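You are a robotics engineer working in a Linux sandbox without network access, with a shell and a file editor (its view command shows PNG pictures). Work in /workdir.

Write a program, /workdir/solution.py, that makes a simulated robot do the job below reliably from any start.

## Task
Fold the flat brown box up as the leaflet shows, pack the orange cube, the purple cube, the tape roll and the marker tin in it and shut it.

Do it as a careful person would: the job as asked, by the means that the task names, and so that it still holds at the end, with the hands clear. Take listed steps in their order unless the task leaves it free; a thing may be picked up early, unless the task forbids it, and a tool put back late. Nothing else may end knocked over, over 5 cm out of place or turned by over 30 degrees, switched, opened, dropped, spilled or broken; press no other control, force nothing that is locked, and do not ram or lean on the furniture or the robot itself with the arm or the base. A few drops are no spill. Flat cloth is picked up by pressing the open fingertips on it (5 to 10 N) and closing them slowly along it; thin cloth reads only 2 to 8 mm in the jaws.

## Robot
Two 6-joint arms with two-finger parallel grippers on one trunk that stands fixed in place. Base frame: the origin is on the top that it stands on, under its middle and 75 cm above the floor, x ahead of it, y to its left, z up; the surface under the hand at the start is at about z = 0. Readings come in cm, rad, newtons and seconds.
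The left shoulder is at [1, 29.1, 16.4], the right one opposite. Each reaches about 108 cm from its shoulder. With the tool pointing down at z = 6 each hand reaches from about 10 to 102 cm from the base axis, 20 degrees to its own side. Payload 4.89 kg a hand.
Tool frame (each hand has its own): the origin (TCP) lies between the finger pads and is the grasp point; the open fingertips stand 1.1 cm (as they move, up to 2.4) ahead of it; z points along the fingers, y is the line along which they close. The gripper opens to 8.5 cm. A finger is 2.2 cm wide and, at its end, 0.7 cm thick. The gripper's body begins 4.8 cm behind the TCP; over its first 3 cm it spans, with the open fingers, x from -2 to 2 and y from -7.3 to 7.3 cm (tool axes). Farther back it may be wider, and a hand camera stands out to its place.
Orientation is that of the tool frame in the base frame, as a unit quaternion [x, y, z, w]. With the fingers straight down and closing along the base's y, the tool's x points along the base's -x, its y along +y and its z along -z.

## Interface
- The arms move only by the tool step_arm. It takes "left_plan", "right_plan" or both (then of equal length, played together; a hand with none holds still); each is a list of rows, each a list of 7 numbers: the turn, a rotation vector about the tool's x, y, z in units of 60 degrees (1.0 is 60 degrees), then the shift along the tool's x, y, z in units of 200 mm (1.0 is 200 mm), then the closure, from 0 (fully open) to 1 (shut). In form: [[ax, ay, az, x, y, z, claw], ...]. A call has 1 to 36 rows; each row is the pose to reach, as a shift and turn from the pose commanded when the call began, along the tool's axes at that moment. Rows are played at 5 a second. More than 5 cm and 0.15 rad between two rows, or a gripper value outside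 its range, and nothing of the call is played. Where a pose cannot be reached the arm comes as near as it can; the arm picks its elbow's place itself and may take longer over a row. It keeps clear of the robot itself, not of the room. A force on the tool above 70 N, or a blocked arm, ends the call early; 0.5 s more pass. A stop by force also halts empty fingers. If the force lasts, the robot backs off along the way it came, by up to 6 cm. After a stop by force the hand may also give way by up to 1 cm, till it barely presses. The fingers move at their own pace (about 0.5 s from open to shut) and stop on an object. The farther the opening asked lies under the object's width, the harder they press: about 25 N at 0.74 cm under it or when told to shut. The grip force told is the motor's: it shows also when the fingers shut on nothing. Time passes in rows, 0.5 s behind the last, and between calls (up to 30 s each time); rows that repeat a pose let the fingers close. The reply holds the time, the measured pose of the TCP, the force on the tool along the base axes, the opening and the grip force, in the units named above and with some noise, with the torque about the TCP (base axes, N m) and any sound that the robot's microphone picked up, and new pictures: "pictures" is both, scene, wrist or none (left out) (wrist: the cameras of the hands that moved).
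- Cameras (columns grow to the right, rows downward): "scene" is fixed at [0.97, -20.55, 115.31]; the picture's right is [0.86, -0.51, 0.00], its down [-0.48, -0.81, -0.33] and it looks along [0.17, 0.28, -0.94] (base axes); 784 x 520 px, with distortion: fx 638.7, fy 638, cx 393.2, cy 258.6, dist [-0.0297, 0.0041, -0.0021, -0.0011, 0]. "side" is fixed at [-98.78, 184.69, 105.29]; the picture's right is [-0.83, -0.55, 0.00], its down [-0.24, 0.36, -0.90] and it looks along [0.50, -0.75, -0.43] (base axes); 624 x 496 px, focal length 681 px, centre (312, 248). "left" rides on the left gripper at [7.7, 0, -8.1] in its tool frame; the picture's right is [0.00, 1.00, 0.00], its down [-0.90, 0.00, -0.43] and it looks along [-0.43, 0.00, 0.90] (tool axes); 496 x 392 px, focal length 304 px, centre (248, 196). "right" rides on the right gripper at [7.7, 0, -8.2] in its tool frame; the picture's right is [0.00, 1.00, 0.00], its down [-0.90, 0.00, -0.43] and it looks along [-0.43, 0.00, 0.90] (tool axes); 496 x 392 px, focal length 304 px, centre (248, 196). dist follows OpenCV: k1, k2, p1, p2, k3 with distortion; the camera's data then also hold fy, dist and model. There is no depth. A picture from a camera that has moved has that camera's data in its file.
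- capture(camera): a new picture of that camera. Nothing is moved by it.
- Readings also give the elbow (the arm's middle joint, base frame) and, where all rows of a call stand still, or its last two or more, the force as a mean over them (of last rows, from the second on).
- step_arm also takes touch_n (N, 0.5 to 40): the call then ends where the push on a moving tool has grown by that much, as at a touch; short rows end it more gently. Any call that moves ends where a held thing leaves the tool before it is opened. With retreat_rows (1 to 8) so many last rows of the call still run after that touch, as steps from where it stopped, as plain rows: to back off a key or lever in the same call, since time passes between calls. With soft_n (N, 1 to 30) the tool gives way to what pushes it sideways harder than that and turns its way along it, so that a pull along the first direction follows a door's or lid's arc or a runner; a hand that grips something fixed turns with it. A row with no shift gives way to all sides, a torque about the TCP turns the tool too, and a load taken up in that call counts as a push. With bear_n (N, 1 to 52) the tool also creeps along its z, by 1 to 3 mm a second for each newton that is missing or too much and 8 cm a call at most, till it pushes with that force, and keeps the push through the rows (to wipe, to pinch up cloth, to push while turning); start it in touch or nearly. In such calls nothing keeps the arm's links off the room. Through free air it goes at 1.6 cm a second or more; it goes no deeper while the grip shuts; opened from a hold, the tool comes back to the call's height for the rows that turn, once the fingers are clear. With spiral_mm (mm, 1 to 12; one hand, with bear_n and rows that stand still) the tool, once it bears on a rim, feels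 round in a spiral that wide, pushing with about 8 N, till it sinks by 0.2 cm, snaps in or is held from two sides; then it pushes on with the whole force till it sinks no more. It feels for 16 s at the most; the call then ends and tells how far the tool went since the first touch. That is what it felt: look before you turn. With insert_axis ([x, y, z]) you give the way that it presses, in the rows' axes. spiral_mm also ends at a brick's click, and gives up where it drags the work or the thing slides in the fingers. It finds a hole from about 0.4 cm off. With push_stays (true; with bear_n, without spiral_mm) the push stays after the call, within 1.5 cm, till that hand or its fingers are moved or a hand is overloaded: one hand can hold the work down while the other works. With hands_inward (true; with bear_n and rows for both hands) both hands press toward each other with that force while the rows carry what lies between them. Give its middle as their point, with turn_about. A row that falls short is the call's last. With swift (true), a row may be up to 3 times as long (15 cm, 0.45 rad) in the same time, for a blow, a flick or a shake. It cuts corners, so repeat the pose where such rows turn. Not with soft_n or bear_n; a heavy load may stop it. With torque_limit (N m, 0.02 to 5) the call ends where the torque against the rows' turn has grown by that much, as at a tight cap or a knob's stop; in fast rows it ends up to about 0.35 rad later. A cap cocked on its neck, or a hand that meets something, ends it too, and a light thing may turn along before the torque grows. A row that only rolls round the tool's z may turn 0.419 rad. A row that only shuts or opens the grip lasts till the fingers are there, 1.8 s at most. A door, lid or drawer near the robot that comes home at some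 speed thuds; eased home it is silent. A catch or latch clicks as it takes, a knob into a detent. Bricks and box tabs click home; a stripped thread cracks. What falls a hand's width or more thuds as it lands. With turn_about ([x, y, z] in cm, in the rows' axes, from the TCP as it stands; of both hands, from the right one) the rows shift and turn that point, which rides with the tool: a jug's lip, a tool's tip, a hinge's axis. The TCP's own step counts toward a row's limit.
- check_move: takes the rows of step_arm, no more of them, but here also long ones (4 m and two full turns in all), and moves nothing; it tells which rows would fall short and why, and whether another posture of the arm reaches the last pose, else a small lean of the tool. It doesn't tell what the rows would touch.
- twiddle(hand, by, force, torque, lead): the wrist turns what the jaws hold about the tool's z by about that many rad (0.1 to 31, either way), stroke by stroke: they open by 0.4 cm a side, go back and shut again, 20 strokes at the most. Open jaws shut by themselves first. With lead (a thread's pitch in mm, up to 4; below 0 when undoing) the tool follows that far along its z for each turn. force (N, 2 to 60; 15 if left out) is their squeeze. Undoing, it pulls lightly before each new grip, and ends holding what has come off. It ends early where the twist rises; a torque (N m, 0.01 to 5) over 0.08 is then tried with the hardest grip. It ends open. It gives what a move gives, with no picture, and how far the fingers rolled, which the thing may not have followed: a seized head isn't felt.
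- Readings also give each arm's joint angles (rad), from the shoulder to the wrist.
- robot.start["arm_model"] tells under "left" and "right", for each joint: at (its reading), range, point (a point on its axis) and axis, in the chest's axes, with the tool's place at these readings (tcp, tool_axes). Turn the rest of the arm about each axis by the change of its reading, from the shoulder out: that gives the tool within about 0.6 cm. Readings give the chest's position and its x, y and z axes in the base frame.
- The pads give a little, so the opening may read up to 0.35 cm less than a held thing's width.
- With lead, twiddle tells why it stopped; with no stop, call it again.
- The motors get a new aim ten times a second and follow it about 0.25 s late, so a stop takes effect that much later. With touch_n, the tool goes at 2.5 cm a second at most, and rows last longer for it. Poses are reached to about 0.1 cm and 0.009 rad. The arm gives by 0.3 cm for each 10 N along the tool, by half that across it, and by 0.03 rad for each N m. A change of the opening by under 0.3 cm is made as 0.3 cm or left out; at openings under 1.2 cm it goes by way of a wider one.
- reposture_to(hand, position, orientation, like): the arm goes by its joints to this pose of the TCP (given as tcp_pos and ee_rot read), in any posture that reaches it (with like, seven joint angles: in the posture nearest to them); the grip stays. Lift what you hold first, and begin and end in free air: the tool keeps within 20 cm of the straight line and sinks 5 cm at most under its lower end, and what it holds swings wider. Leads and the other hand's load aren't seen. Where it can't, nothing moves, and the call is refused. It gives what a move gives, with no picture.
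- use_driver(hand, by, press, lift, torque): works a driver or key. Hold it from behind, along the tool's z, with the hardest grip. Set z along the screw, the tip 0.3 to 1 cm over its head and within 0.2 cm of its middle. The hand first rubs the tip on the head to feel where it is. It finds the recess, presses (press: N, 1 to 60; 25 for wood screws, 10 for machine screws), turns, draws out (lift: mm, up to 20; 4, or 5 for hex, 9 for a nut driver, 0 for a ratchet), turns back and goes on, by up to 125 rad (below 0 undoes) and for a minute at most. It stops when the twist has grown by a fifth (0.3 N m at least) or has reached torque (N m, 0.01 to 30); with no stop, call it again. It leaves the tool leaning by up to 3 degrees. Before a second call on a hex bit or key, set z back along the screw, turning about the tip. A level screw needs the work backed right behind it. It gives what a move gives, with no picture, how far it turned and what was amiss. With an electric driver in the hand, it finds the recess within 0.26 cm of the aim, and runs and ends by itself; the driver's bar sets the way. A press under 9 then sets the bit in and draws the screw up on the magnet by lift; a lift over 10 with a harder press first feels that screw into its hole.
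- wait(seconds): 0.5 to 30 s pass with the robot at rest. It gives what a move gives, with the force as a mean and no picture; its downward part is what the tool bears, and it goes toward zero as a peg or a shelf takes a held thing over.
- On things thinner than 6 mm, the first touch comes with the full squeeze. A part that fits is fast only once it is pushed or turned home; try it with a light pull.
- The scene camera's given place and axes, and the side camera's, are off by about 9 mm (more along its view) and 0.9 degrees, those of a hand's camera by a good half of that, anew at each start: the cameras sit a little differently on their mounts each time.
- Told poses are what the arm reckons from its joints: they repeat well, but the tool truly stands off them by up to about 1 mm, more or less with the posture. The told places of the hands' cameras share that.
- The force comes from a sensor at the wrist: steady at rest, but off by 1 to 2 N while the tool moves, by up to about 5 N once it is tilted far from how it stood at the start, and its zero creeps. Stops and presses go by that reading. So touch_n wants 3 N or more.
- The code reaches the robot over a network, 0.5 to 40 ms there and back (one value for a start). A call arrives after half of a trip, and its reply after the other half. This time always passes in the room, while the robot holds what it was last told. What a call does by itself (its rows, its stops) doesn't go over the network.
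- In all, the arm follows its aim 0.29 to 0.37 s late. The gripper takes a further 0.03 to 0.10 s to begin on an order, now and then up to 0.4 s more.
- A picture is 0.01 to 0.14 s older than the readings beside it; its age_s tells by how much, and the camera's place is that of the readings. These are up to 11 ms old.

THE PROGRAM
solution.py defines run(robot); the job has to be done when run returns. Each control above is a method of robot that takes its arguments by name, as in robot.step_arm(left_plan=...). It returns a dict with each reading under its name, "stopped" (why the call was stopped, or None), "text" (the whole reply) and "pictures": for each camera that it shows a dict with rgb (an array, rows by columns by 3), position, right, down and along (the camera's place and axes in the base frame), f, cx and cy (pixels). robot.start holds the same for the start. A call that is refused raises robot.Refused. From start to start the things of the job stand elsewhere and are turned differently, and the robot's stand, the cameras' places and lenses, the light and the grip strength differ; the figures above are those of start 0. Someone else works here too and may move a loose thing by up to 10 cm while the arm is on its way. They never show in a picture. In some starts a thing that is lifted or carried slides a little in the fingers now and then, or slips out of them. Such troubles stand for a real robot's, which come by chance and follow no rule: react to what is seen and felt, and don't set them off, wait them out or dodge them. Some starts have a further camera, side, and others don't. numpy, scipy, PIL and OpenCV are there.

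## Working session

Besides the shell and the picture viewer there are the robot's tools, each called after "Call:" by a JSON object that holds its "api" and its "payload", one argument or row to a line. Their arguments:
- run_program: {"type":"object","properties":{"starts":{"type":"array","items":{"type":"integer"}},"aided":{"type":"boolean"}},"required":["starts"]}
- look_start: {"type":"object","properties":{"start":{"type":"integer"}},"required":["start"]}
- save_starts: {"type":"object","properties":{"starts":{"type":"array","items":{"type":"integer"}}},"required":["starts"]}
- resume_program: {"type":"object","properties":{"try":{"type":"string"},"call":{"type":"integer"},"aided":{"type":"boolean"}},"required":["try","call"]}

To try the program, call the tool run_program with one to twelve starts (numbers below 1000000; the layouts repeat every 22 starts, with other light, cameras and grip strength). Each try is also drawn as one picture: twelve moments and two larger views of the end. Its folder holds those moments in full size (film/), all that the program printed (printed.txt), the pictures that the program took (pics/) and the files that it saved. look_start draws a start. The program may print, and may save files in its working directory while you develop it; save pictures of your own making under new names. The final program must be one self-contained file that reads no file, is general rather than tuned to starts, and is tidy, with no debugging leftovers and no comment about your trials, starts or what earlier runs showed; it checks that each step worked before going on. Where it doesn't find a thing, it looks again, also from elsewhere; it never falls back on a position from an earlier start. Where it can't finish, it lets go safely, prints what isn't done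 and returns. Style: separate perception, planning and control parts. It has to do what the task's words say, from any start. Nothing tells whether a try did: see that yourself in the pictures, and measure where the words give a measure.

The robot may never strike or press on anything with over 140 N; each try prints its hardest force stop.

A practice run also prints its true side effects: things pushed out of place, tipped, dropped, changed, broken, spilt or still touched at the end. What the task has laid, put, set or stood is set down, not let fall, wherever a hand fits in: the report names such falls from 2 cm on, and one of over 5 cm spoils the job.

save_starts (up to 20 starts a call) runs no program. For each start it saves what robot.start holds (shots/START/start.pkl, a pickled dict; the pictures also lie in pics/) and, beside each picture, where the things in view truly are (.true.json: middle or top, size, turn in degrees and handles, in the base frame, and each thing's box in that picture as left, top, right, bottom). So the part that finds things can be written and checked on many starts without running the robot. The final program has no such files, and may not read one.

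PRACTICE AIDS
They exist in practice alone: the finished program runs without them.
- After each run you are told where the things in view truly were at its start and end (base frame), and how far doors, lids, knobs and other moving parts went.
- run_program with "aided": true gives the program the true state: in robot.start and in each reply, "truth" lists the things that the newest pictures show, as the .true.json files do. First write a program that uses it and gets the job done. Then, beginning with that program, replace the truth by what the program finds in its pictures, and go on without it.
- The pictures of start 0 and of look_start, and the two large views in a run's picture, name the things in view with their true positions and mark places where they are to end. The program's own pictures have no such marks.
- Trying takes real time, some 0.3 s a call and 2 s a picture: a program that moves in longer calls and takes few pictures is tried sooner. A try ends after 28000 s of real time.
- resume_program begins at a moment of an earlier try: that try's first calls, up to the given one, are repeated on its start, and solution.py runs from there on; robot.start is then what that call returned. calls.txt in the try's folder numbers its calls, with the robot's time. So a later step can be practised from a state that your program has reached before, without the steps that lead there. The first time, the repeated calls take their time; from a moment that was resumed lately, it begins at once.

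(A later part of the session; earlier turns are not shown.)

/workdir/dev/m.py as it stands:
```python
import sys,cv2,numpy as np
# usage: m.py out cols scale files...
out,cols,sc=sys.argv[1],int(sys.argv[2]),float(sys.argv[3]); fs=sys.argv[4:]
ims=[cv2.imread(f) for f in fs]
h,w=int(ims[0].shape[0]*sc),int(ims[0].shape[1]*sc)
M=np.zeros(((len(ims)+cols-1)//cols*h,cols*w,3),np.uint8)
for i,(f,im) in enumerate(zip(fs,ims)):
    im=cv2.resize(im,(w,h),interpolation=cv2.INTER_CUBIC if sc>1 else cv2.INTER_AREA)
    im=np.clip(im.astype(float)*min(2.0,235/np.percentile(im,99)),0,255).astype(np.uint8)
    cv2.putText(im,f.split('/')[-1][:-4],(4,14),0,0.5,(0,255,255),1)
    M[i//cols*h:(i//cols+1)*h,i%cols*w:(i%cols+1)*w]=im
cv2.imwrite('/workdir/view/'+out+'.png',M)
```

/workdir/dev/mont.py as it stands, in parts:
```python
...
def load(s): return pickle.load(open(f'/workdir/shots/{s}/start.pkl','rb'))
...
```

Call:
{"api": "resume_program", "payload": {
  "try": "065_start11",
  "call": 458,
  "aided": true
}}

```text
start 11: the program ran to its end; ended at 748 s after 79 calls; force stops 0; side effects: none; picture: runs/066_start11/film.png
truly, at the start (base frame, cm): flat brown box middle [9.6, -22.1, 0.2], turned 10.0 degrees; orange cube middle [13.2, -61.8, 2.1], turned -40.0 degrees; flat brown box inside top [9.6, -22.0, 0.3], turned 10.0 degrees; purple cube middle [19.5, -68.7, 2.1], turned -52.0 degrees; tape roll middle [5.4, -68.9, 1.4], turned -47.0 degrees; marker tin middle [11.8, -75.8, 1.9], turned -47.0 degrees; flat box leaflet middle [49.2, -23.0, 13.3], turned -90.0 degrees; small white box middle [48.1, 10.1, 3.4], turned -90.0 degrees; mailer box lid middle [74.0, -39.7, 7.5], turned to -0.0 degrees (shut 0.0, open 125.0); violet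 test lamp middle [43.6, -83.6, 4.2], turned 142.0 degrees; flat brown box right back ear middle [19.1, -7.8, 0.2], turned to 0.0 degrees (shut 90.0, open 0.0); large mailer box middle [77.2, -39.8, 4.1], turned -91.0 degrees; flat brown box right side middle [21.3, -20.0, 0.2], turned to 0.0 degrees (shut 90.0, open 0.0); test lamp switch middle [41.7, -86.1, 3.0], turned to 7.0 degrees (shut -7.0, open 7.0); flat brown box right lid wing middle [15.9, 4.1, 0.2], turned to 0.0 degrees (shut 90.0, open 0.0); flat brown box right front ear middle [23.5, -32.3, 0.2], turned to -0.0 degrees (shut 90.0, open 0.0)
truly, at the end (base frame, cm): orange cube middle [13.2, -61.8, 2.1], turned -40.0 degrees; flat brown box inside top [21.5, -16.9, 0.3], turned -1.0 degrees; purple cube middle [19.5, -68.7, 2.1], turned -52.0 degrees; tape roll middle [5.4, -68.9, 1.4], turned -47.0 degrees; marker tin middle [11.8, -75.8, 1.9], turned -47.0 degrees; flat brown box lid middle [21.5, -16.6, 4.8], turned to 91.8 degrees (shut 90.0, open 0.0); flat brown box wall top middle [21.4, -26.7, 5.2], turned to 87.5 degrees (shut 90.0, open 0.0); flat brown box lid flap middle [21.4, -25.4, 2.4], turned to 103.3 degrees (shut 90.0, open 0.0); flat brown box inner wall middle [21.4, -26.3, 2.7], turned to 91.7 degrees (shut 90.0, open 0.0); flat brown box front wall middle [21.4, -27.0, 2.7], turned to 89.4 degrees (shut 90.0, open 0.0); flat brown box left lid wing middle [12.5, -16.8, 2.8], turned to 87.9 degrees (shut 90.0, open 0.0); flat brown box left side middle [12.1, -17.0, 2.7], turned to 89.6 degrees (shut 90.0, open 0.0); flat brown box right lid wing middle [30.5, -17.0, 2.8], turned to 87.9 degrees (shut 90.0, open 0.0); flat brown box right side middle [30.9, -17.2, 2.7],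 turned to 89.5 degrees (shut 90.0, open 0.0); flat brown box back wall middle [21.6, -7.2, 2.7], turned to 90.5 degrees (shut 90.0, open 0.0); flat box leaflet middle [50.8, -22.8, 13.3], turned -93.0 degrees
truly, parts that move: mailer box lid turns from 0 (shut) to 125 (open) degrees: -0 at the start, -0 to -0 on the way, -0 at the end; flat brown box right back ear turns from 90 (shut) to 0 (open) degrees: 0 at the start, 0 to 87.4 on the way, 85.7 at the end; flat brown box right side turns from 90 (shut) to 0 (open) degrees: 0 at the start, 0 to 89.5 on the way, 89.5 at the end; test lamp switch turns from -7 (shut) to 7 (open) degrees: 7 at the start, 7 to 7 on the way, 7 at the end; flat brown box right lid wing turns from 90 (shut) to 0 (open) degrees: 0 at the start, 0 to 148.4 on the way, 87.9 at the end; flat brown box right front ear turns from 90 (shut) to 0 (open) degrees: -0 at the start, -0 to 90 on the way, 90 at the end; flat brown box lid flap turns from 90 (shut) to 0 (open) degrees: 172 at the start, 103.3 to 172 on the way, 103.3 at the end; flat brown box inner wall turns from 90 (shut) to 0 (open) degrees: 91.3 at the start, 91.3 to 91.7 on the way, 91.7 at the end
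slid BOX=(21.9, -12.9, 0.2, -3.0, 0) RBE=85.7 rim=87.8
True
(np.float64(1.7437589906886704), np.float64(6.260060851894075), np.float64(9.245227542450372), np.float64(2.1037589906886702)) [-0.29  0.29 -0.91]
on [-2. 24. 16.] F [-0.4  0.3  0.6] w 0.0
up [-2.  12.3 17.3] F [-0.9  0.2  1. ] w 0.0 BOX=(21.9, -12.8, 0.2, -3.0, 0) LBE=87.7 back=61.5 lid=33.8
0.15 [-2.1  8.1 15.9] F [-0.5  0.4  0.8] w 0.0 back=70.7 lid=42.0
0.3 [-2.1  4.6 13.4] F [-0.6  0.5  1.1] w 0.0 LBE=88.9 back=79.9 lid=51.2
0.4 [-2.   1.9 12.3] F [-0.5  0.1  1.3] w 0.0 Lwing=87.5 back=89.5
0.5 [-2.   0.7 11.5] F [-0.7  0.3  1.3] w 0.0 lid=57.6
unpinned [-2.1  0.7 11.5] F [-0.9  0.4  1.2] w 0.0
0.6 [-1.9  0.2 10.6] F [-0.8  0.4  1.6] w 0.0 BOX=(21.8, -13.5, 0.2, -2.0, 0) lid=62.5
0.7 [-2.  -0.4  9.5] F [-0.8  0.3  1.3] w 0.0 BOX=(21.7, -14.7, 0.2, -2.0, 0) lid=68.2
0.8 [-2.  -1.4  8.2] F [-1.5 -0.   1.9] w 0.0 BOX=(21.6, -15.9, 0.2, -1.0, 0) lid=75.3
0.9 [-2.  -3.1  7.1] F [-0.9 -0.2  1.4] w 0.0 BOX=(21.5, -16.8, 0.2, -1.0, 0) lid=81.9
1 [-2.  -3.8  5.6] F [-1.2 -0.4  1.2] w 0.0 BOX=(21.5, -17.1, 0.2, -1.0, 0) lid=89.3
pressed [-2.  -3.8  5.1] F [-0.7 -0.1  2.7] w 0.0 lid=91.8
free [-2.1 -3.7 11. ] F [-0.6 -0.4 -0.3] w 0.0
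later [-2.1 -3.8 11. ] F [-0.7 -0.3 -0.2] w 0.0
```

```bash
cd /workdir; F=($(ls runs/066_start11/pics/*.png | tail -4)); python3 dev/m.py a 2 1.3 ${F[@]}; grep -il "click" -r runs/066_start11 | head
```

```text
runs/066_start11/solution.py
```

View /workdir/view/a.png

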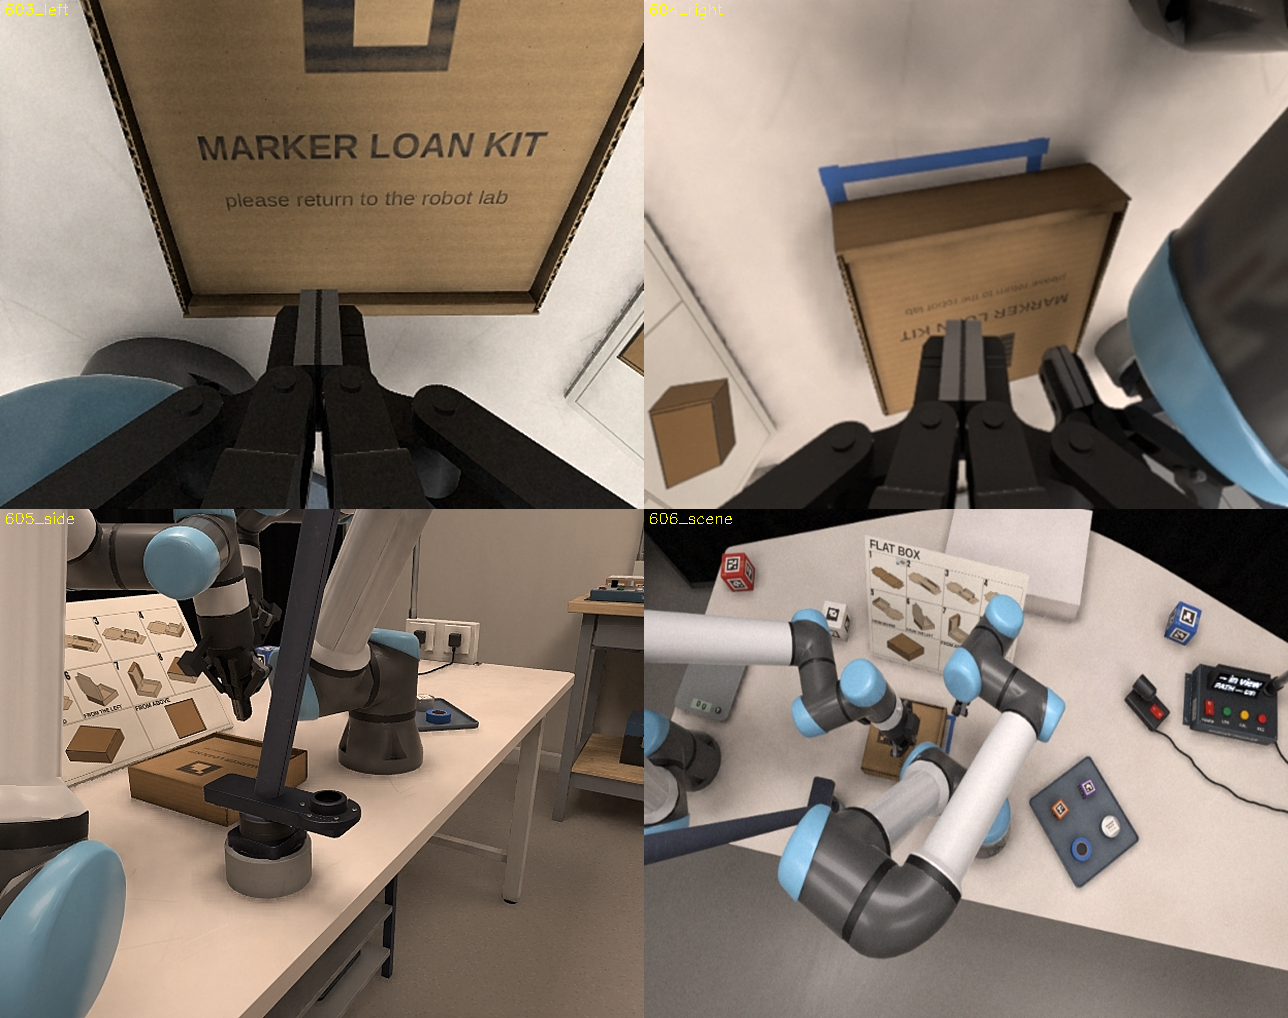

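```bash
cd /workdir; for r in 042 043 044 045; do echo "#### $r"; sed -n '/^def run/,$p' runs/${r}_start11/solution.py | cut -c1-260 | tail -n +2; cut -c1-170 runs/${r}_start11/printed.txt | grep -v '^\[' | tail -14; done 2>&1 | head -130
```

```text
#### 042
    ang={'right side':80,'left side':79.5,'right front ear':82.6,'left front ear':85,'right back ear':83,'left back ear':85,'front':47,'inner':23}
    B,a,sc,E=lab(robot,ang,(50.8,-22.8,-93),(27.9,0,11),pressing='left'); h='right'; g='left'; best=[]
    for sx in (1,-1):
      for R,c1 in orientations((0,180),(10,),(0,180)):
        PA=np.array([at_tip(q,R) for q in [(5*sx,-17,7.5),(5*sx,-6.8,6),(5*sx,-8.4,2.2)]])
        ra,_,ba=arm_room(sc,h,(sc.box@PA)[None],1.0)
        if ra[0]<0: continue
        for Rg,c2 in PIN_TURNS:
            P=np.array([at_tip(q,Rg) for q in [(-6*sx,-9.7,5.5),(-6*sx,-9.7,10)]])
            rb,_,bb=arm_room(sc,g,(sc.box@P)[None],1.0); ap=ball_gaps(bb[0][:,None],GUARD,ba[0][None,1:],GUARD).min()
            if rb[0]>0: best.append((min(ra[0],rb[0],ap,3)-2*c1-2*c2,sx,R,Rg,ra,rb,ap))
    best=max(best,key=lambda b:b[0]); print(best); _,sx,R,Rg=best[:4]; x=5*sx
    B.release('left'); poses,room,costs,balls=pin_options(sc,Stroke('x','x',[],1,(),[ang]),'left',[(-3*sx,5,.3),(-5*sx,3,.3)])
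    ap=ball_gaps(balls,GUARD,balls_of(h,joints_for(h,sc.box@at_tip((x,-6.8,6),R)),1),GUARD); j=np.argmax(np.minimum(np.minimum(ap,room),3)-costs)
    B.pin('left',poses[j])
    print(a.travel(sc,h,sc.box@at_tip((x,-18.5,12),R),1.0))
    B.trace(h,[(x,-17,7.5)],R,1.0,step=2); E.check(sc,'behind',h)
    B.trace(h,[(x,-12,8),(x,-10.7,8.4)],R); E.check(sc,'p2',h)
    arc=lambda t:(x,-10.2+3.4*np.sin(np.radians(t))-0.5*np.cos(np.radians(t)),5.6+3.0*np.cos(np.radians(t))+.3*np.sin(np.radians(t)))
    B.trace(h,[arc(t) for t in range(15,96,10)],R); E.check(sc,'arc',h)
    B.release(g); E.check(sc,'unpinned',h)
    print(a.travel(sc,g,sc.box@at_tip((-6*sx,-10.2,10),Rg),1.0))
    B.trace(g,[(-6*sx,-10.2,6.4)],Rg,step=2); print(a.feel(g,-1.5*Z)); E.check(sc,'touch',g)
    a.press(g,35); E.check(sc,'top',g)
    for y,z in [(-5.8,5.2),(-5.8,4.2),(-6.3,3.2),(-7.2,2.4),(-7.8,2.2),(-8.2,2.2),(-8.5,2.2),(-8.7,2.2)]:
        B.trace(h,[(x,y,z)],R,step=.4,settle=2); E.check(sc,'roll',h); print(B.tip(g).round(2),a.force(g),said(a))
        if np.linalg.norm(a.force(h))>25: break
       [ 0.,  0., -1.]]), array([6.53]), array([5.15]), np.float64(2.3803928031971857))
True
behind [ -4.9 -17.    7.5] F [-0.4  0.1  0. ] w 0.0 BOX=(27.8, 0.0, 0.1, 11.0, 0) rim=2.7
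p2 [ -5.  -10.7   8.4] F [ 0.  -0.8 -0.4] w 0.0 RFE=86.2 front=75.4 inner=39.1 rim=4.6
arc [-4.9 -6.8  5.8] F [-0.  -2.3  4.8] w 0.0 LFE=94.8 RFE=95.4 front=91.3 inner=82.6 rim=12.9
unpinned [-4.9 -6.8  5.8] F [ 0.  -1.8  4.3] w 0.0 BOX=(27.8, 0.0, 0.2, 11.0, 0)
True
True
touch [  5.9 -10.5   5.7] F [0.4 0.1 0.8] w 0.0 BOX=(27.7, 0.1, 0.2, 12.0, 0) rim=11.5
top [  5.9 -10.7   5.3] F [-4.4  1.1 35.4] w 0.0 LFE=89.4 RFE=89.4 front=88.8 rim=14.2
roll [-4.9 -5.8  5.4] F [-0.2 -0.5  1.4] w 0.0 inner=87.7
roll [-4.9 -5.8  4.8] F [-1.1 -1.6 11. ] w 0.0 Lside=80.7 inner=96.0
roll [-4.9 -6.   4.2] F [-3.1  3.2 20. ] w 0.0 Lside=81.9 Rside=81.9 inner=102.9 rim=17.2
roll [-5.  -6.3  3.6] F [-4.3 13.4 25.1] w 0.0 BOX=(27.7, -0.1, 0.3, 13.0, 1) Lside=83.4 Rside=83.4 inner=107.5 rim=23.6
#### 043
    ang={'right side':83.4,'left side':83.4,'right front ear':89,'left front ear':89,'right back ear':83,'left back ear':85,'front':89,'inner':107,'rim':23}
    B,a,sc,E=lab(robot,ang,(50.8,-22.8,-93),(27.7,-.1,13)); h='right'; g='left'; x=-5; a.claw[h]=1.0; a.pressing[g]=35
    R=upright(180,10,180); print(R, sc.box[:3,:3].T@a.pose(h)[:3,:3]); lead=1
    def chk(t):
        E.check(sc,t,h); print('   ',B.tip(g).round(2),a.force(g),said(a))
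    B.trace(h,[(x,-6.2,4.6),(x,-6.5,6.3)],R); chk('up')
    c=claw_for(5.0); p=(x,-6.2,6.3)
    B.trace(h,[p]*8,R,np.linspace(1,c,8),lead); chk('opened')
    for z in (4,2.0):
        B.trace(h,[(x,-5.6,z)],R,c,lead,step=.4); chk(f'down{z}')
    for w in (3.5,2.5,1.8,1.3,1.0,0.7,0):
        y=-10.15+max(w,0.95)/2
        B.trace(h,[(x,y,2.0)],R,claw_for(w),0,step=.2,settle=3); chk(f'pinch{w}')
    for w in (1.4,1.0,0):
        a.grip(h,claw_for(w)); chk(f'again{w}')
pinch1.3 [-4.9 -9.5  2. ] F [ 0.5  3.8 -0.8] w 1.4 BOX=(27.1, -0.9, 0.3, 17.0, 1) inner=120.0 rim=50.7
    [  5.94 -10.53   5.12] [-0.5 -1.4 33.5] []
pinch1.0 [-4.9 -9.5  2. ] F [ 3.   2.1 -0.6] w 1.21 BOX=(27.1, -1.0, 0.3, 17.0, 1) rim=53.8
    [  5.97 -10.43   5.1 ] [ 0.  -1.3 33.2] []
pinch0.7 [-4.9 -9.7  1.9] F [ 3.4  2.7 -0.7] w 0.93 rim=58.4
    [  5.98 -10.44   5.04] [ 1.5 -0.9 33.6] []
pinch0 [-5.  -9.5  1.9] F [ 2.2  2.2 -0.5] w 0.93 BOX=(27.0, -1.1, 0.3, 18.0, 1) rim=60.4
    [  5.87 -10.46   5.01] [ 0.4 -1.6 33.3] []
again1.4 [-5.  -9.5  2. ] F [-0.4  2.1 -0.3] w 1.4 BOX=(27.0, -1.1, 0.2, 18.0, 0) inner=114.0
    [  5.87 -10.47   5.02] [ 0.5 -2.  33.5] []
again1.0 [-5.  -9.5  2. ] F [-0.2  1.5 -0.5] w 1.08 inner=116.1
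    [  5.87 -10.46   5.01] [ 0.3 -1.9 33.3] []
again0 [-5.  -9.5  2. ] F [ 0.1  0.7 -0.7] w 0.93 inner=118.4
    [  5.88 -10.44   5.  ] [ 0.6 -1.1 33.4] []
#### 044
    ang={'right side':88,'left side':88,'right front ear':90,'left front ear':90,'right back ear':83,'left back ear':85,'front':90,'inner':118,'rim':61}
    B,a,sc,E=lab(robot,ang,(50.8,-22.8,-93),(27,-1.1,18)); h='right'; g='left'; a.claw[h]=1.0; a.pressing[g]=35
    def chk(t):
        E.check(sc,t,h); print('   ',B.tip(g).round(2),a.force(g),said(a))
    a.withdraw(g,1.5*Z); chk('off')
    Rg=upright(0); y=B.tip(h)[1]
    B.trace(g,[(6,y+.1,6.2)],Rg); a.feel(g,-1.5*Z); chk('touch')
    a.press(g,30); chk('top')
    for w in (1.3,1.0,0):
        a.grip(h,claw_for(w)); chk(f'again{w}')
    a.press(g,48); chk('top')
    for w in (1.3,1.0,0,3):
        a.grip(h,claw_for(w)); chk(f'again{w}')
again1.0 [-5.1 -9.5  2. ] F [ 0.7  1.3 -0.7] w 0.99 BOX=(27.1, -1.1, 0.2, 18.0, 0) inner=99.4 rim=80.3
    [ 5.99 -9.69  5.32] [-1.2  0.3 28.4] []
again0 [-5.1 -9.5  2. ] F [-0.3  0.4  0.1] w 0.96
    [ 5.99 -9.72  5.32] [-0.7 -0.5 27.5] []
top [-4.9 -9.6  2. ] F [-0.7 -1.2  0.4] w 0.96 BOX=(27.1, -1.1, 0.3, 17.0, 1) rim=81.7
    [ 6.15 -9.65  5.3 ] [-4.1  2.5 46. ] []
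again1.3 [-5.  -9.6  2. ] F [-0.2  0.5 -0.3] w 1.33 inner=93.3 rim=86.3
    [ 6.17 -9.67  5.27] [-4.3  1.5 45.7] []
again1.0 [-5.  -9.6  2. ] F [-0.4  0.4 -0.2] w 1.05 rim=88.2
    [ 6.17 -9.69  5.26] [-3.6  1.3 45.4] []
again0 [-5.  -9.7  2. ] F [-0.6 -0.7 -0.6] w 0.96 Lside=89.2 Rside=89.2 inner=92.1
    [ 6.18 -9.66  5.25] [-4.2  2.3 45.9] []
again3 [-5.  -9.6  2.1] F [-0.6  0.4 -0.7] w 3.04 rim=89.4
    [ 6.18 -9.71  5.25] [-3.4  1.5 45.9] []
#### 045
    ang={'right side':88,'left side':88,'right front ear':90,'left front ear':90,'right back ear':83,'left back ear':85,'front':90,'inner':91,'rim':89}
    B,a,sc,E=lab(robot,ang,(50.8,-22.8,-93),(27.1,-1.1,17)); h='right'; g='left'; a.pressing[g]=48
    def chk(t):
        E.check(sc,t,h); print('   ',B.tip(g).round(2),a.force(g),said(a))
    a.withdraw(g,8*Z); chk('off'); print(a.reply['text'], list(a.reply))
    a.withdraw(h,9*Z); chk('off')
    a.wait(10); chk('later')
    E.check(sc,'all',cams='scene side')
right_contact_force: [-0.8, 0.6, -1.0]
right_wrist_torque: [-0.05, -0.13, -0.05]
right_grip_width: 3.04
right_gripper_force: 0.0
right_joint angles: [0.672, -0.059, 0.0, 2.601, 2.705, 1.632, 0.363]
right_elbow: [3.6, -42.99, 58.79]
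left joints allow a turn about the tool's z of: [1.047, -5.061]
chest position: [-0.0, 0.01, 16.39]
chest axes: [[1.0, 0.0, 0.0], [0.0, 1.0, 0.0], [0.0, 0.0, 1.0]] ['stopped', 'text', 'time_s', 'left_tcp_pos', 'left_ee_rot', 'left_contact_force', 'left_wrist_torque', 'l
off [-5.  -9.6 11.1] F [-0.4  0.2 -0.1] w 3.44
    [ 6.09 -9.4  12.92] [0.1 0.3 0.7] []
later [-5.  -9.6 11.1] F [-0.1  0.2 -0.5] w 3.44
    [ 6.09 -9.4  12.92] [0.5 0.2 0.5] []
all
```

```bash
cd /workdir; sed -n '/^def run/,$p' runs/013_start11/solution.py | cut -c1-240 | head -20; head -12 runs/013_start11/printed.txt | cut -c1-220; cat dev/layouts.py | head -30; python3 - <<'E'
import json
d=json.load(open('shots/3/pics/000_scene.true.json'))
for t in d['things']: print(t['name'],t.get('centre'),t.get('size'),t.get('yaw'))
E
```

```text
def run(robot):
    L=Lab(robot); a=L.a
    L.park('right')
    R=upright(180)
    L.go('left',[2,5,8],R); L.run('left',[[2,5,1]],R,settle=0,step=2); a.feel('left',-1.5*Z); a.shift('left',-.35*Z,settle=3)
    L.cap('left','pressed','left')
    for k in range(2):
        a.shift('left',[4,3,0],step=1,settle=2); L.cap('left','drag1','left')
    for k in range(2):
        a.shift('left',[2.5,6,0],step=2,settle=2); L.cap('left','drag2','left')
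    a.shift('left',.2*Z,settle=3)
    for k in range(2):
        a.shift('left',[1,3,0],step=1,settle=2); L.cap('left','light','left')
    L.up('left'); L.cap('left')
    L.hold('left',(-6.5,2),upright(180,12,160))
    L.side('right',1,1,upright(-90),cam='left')
    L.up('left'); L.park('right')
    L.hold('left',(6.5,3),upright(0,12,30)@turn(Z,-20))
    L.side('right',-1,3,upright(-90),cam='left')
pressed [2.   4.99 0.31] [-0.31  2.29  8.6 ] BOX=(9.6, -22.1, 0.2, 10.0, 0)
drag1 [3.13 5.68 0.32] [-2.55 -0.52  7.8 ] BOX=(12.7, -20.1, 0.2, 11.0, 0)
drag1 [4.24 6.37 0.31] [-2.94 -1.83  8.4 ] BOX=(15.9, -18.1, 0.2, 12.0, 0)
drag2 [5.29 8.2  0.31] [-1.88 -3.26 10.2 ] BOX=(17.9, -14.2, 0.2, 13.0, 0)
drag2 [6.16 9.57 0.33] [-2.7  -3.11 11.7 ] BOX=(20.3, -9.9, 0.2, 15.0, 0)
light [ 6.7  10.42  0.32] [-1.47 -2.59  7.1 ] BOX=(21.2, -7.8, 0.2, 16.0, 0)
light [ 7.08 11.11  0.31] [-1.8  -1.44  7.1 ] BOX=(22.2, -5.6, 0.2, 17.0, 0)
 BOX=(22.2, -5.6, 0.2, 17.0, 0)
edge [15.04  0.97  0.08]
138 [7.17 1.22 3.02] [1.95 0.55 6.9 ] BOX=(22.3, -5.8, 0.1, 17.0, 0) R back ear=-2.7 R front ear=-2.7 R side=135.8
free BOX=(22.3, -5.8, 0.2, 17.0, 0) R back ear=-1.2 R front ear=-1.2 R side=70.6
edge [-14.88   2.94   0.03]
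import sys; sys.path.insert(0,'/workdir/dev')
from ortho import *
import pickle
def things(s):
    T={}
    for c in('scene','side','left','right'):
        try:
            for t in json.load(open(f'/workdir/shots/{s}/pics/000_{c}.true.json'))['things']: T[t['name']]=t
        except FileNotFoundError: pass
    return T
def rot(a): a=np.radians(a); return np.array([[np.cos(a),-np.sin(a)],[np.sin(a),np.cos(a)]])
HALF=np.array([(8.8,-20.5),(9.1,-15.4),(14.4,-15.4),(14.4,15.4),(9.2,15.4),(13.2,20),(13.2,31),(9,33.5),(7.4,37.6)])
OUT=np.vstack([HALF,HALF[::-1]*[-1,1]])
def layout(s):
    T=things(s); L={}
    L['box']=(np.array(T['flat brown box']['centre'][:2]),T['flat brown box']['yaw'])
    L['leaflet']=(np.array(T['flat box leaflet']['centre'][:2]),T['flat box leaflet']['yaw'])
    o=T['orange cube']; y=T['marker tin']['yaw']
    L['tray']=((np.array(o['centre'][:2])+T['marker tin']['centre'][:2])/2+rot(y)@[0,-.1],y)
    if 'goods tray' in T: L['tray']=(np.array(T['goods tray']['centre'][:2]),T['goods tray']['yaw'])
    L['items']={n:T[n] for n in('orange cube','purple cube','tape roll','marker tin') if n in T}
    return L
if __name__=='__main__':
    S=2.2; ims=[]; static={}
    for s in range(20):
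        for n,t in things(s).items():
            if 'size' in t and 'centre' in t and not n.startswith('flat') and n not in('goods tray','orange cube','purple cube','tape roll','marker tin'): static.setdefault(n,set()).add((tuple(t['centre']),tuple(t['size']),t['yaw']))
    for n,v in static.items(): print(n,v)
    for s in range(20):
        im=np.full((int(95*S),int(170*S),3),255,np.uint8)
flat brown box [7.5, -21.3, 0.2] [18.8, 19.8, 0.3] 28.0
orange cube [9.4, -75.4, 2.1] [3.4, 3.4, 3.4] -179.0
flat brown box inside None [16.1, 16.1] 28.0
purple cube [0.1, -74.4, 2.1] [3.4, 3.4, 3.4] 169.0
tape roll [10.6, -65.0, 1.4] [5.2, 4.9, 1.9] 174.0
marker tin [1.2, -63.9, 1.9] [4.9, 4.9, 2.9] 174.0
test lamp switch [41.7, -86.1, 3.0] None None
violet test lamp [43.6, -83.6, 4.2] [7.2, 12.2, 8.3] 142.0
flat box leaflet [40.3, -17.3, 13.3] [42.0, 19.3, 26.5] -96.0
tracker power switch [44.5, -100.0, 5.1] None None
small white box [48.1, 10.1, 3.4] [6.8, 6.8, 6.8] -90.0
goods tray [5.4, -69.4, 0.7] [21.0, 24.0, 1.3] 174.0
log key [44.5, -105.0, 4.8] None None
calibration key [44.5, -110.0, 4.8] None None
mailer box lid [74.0, -39.7, 7.5] None None
blue marker box [66.5, -92.0, 3.4] [6.8, 6.8, 6.8] -102.0
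```

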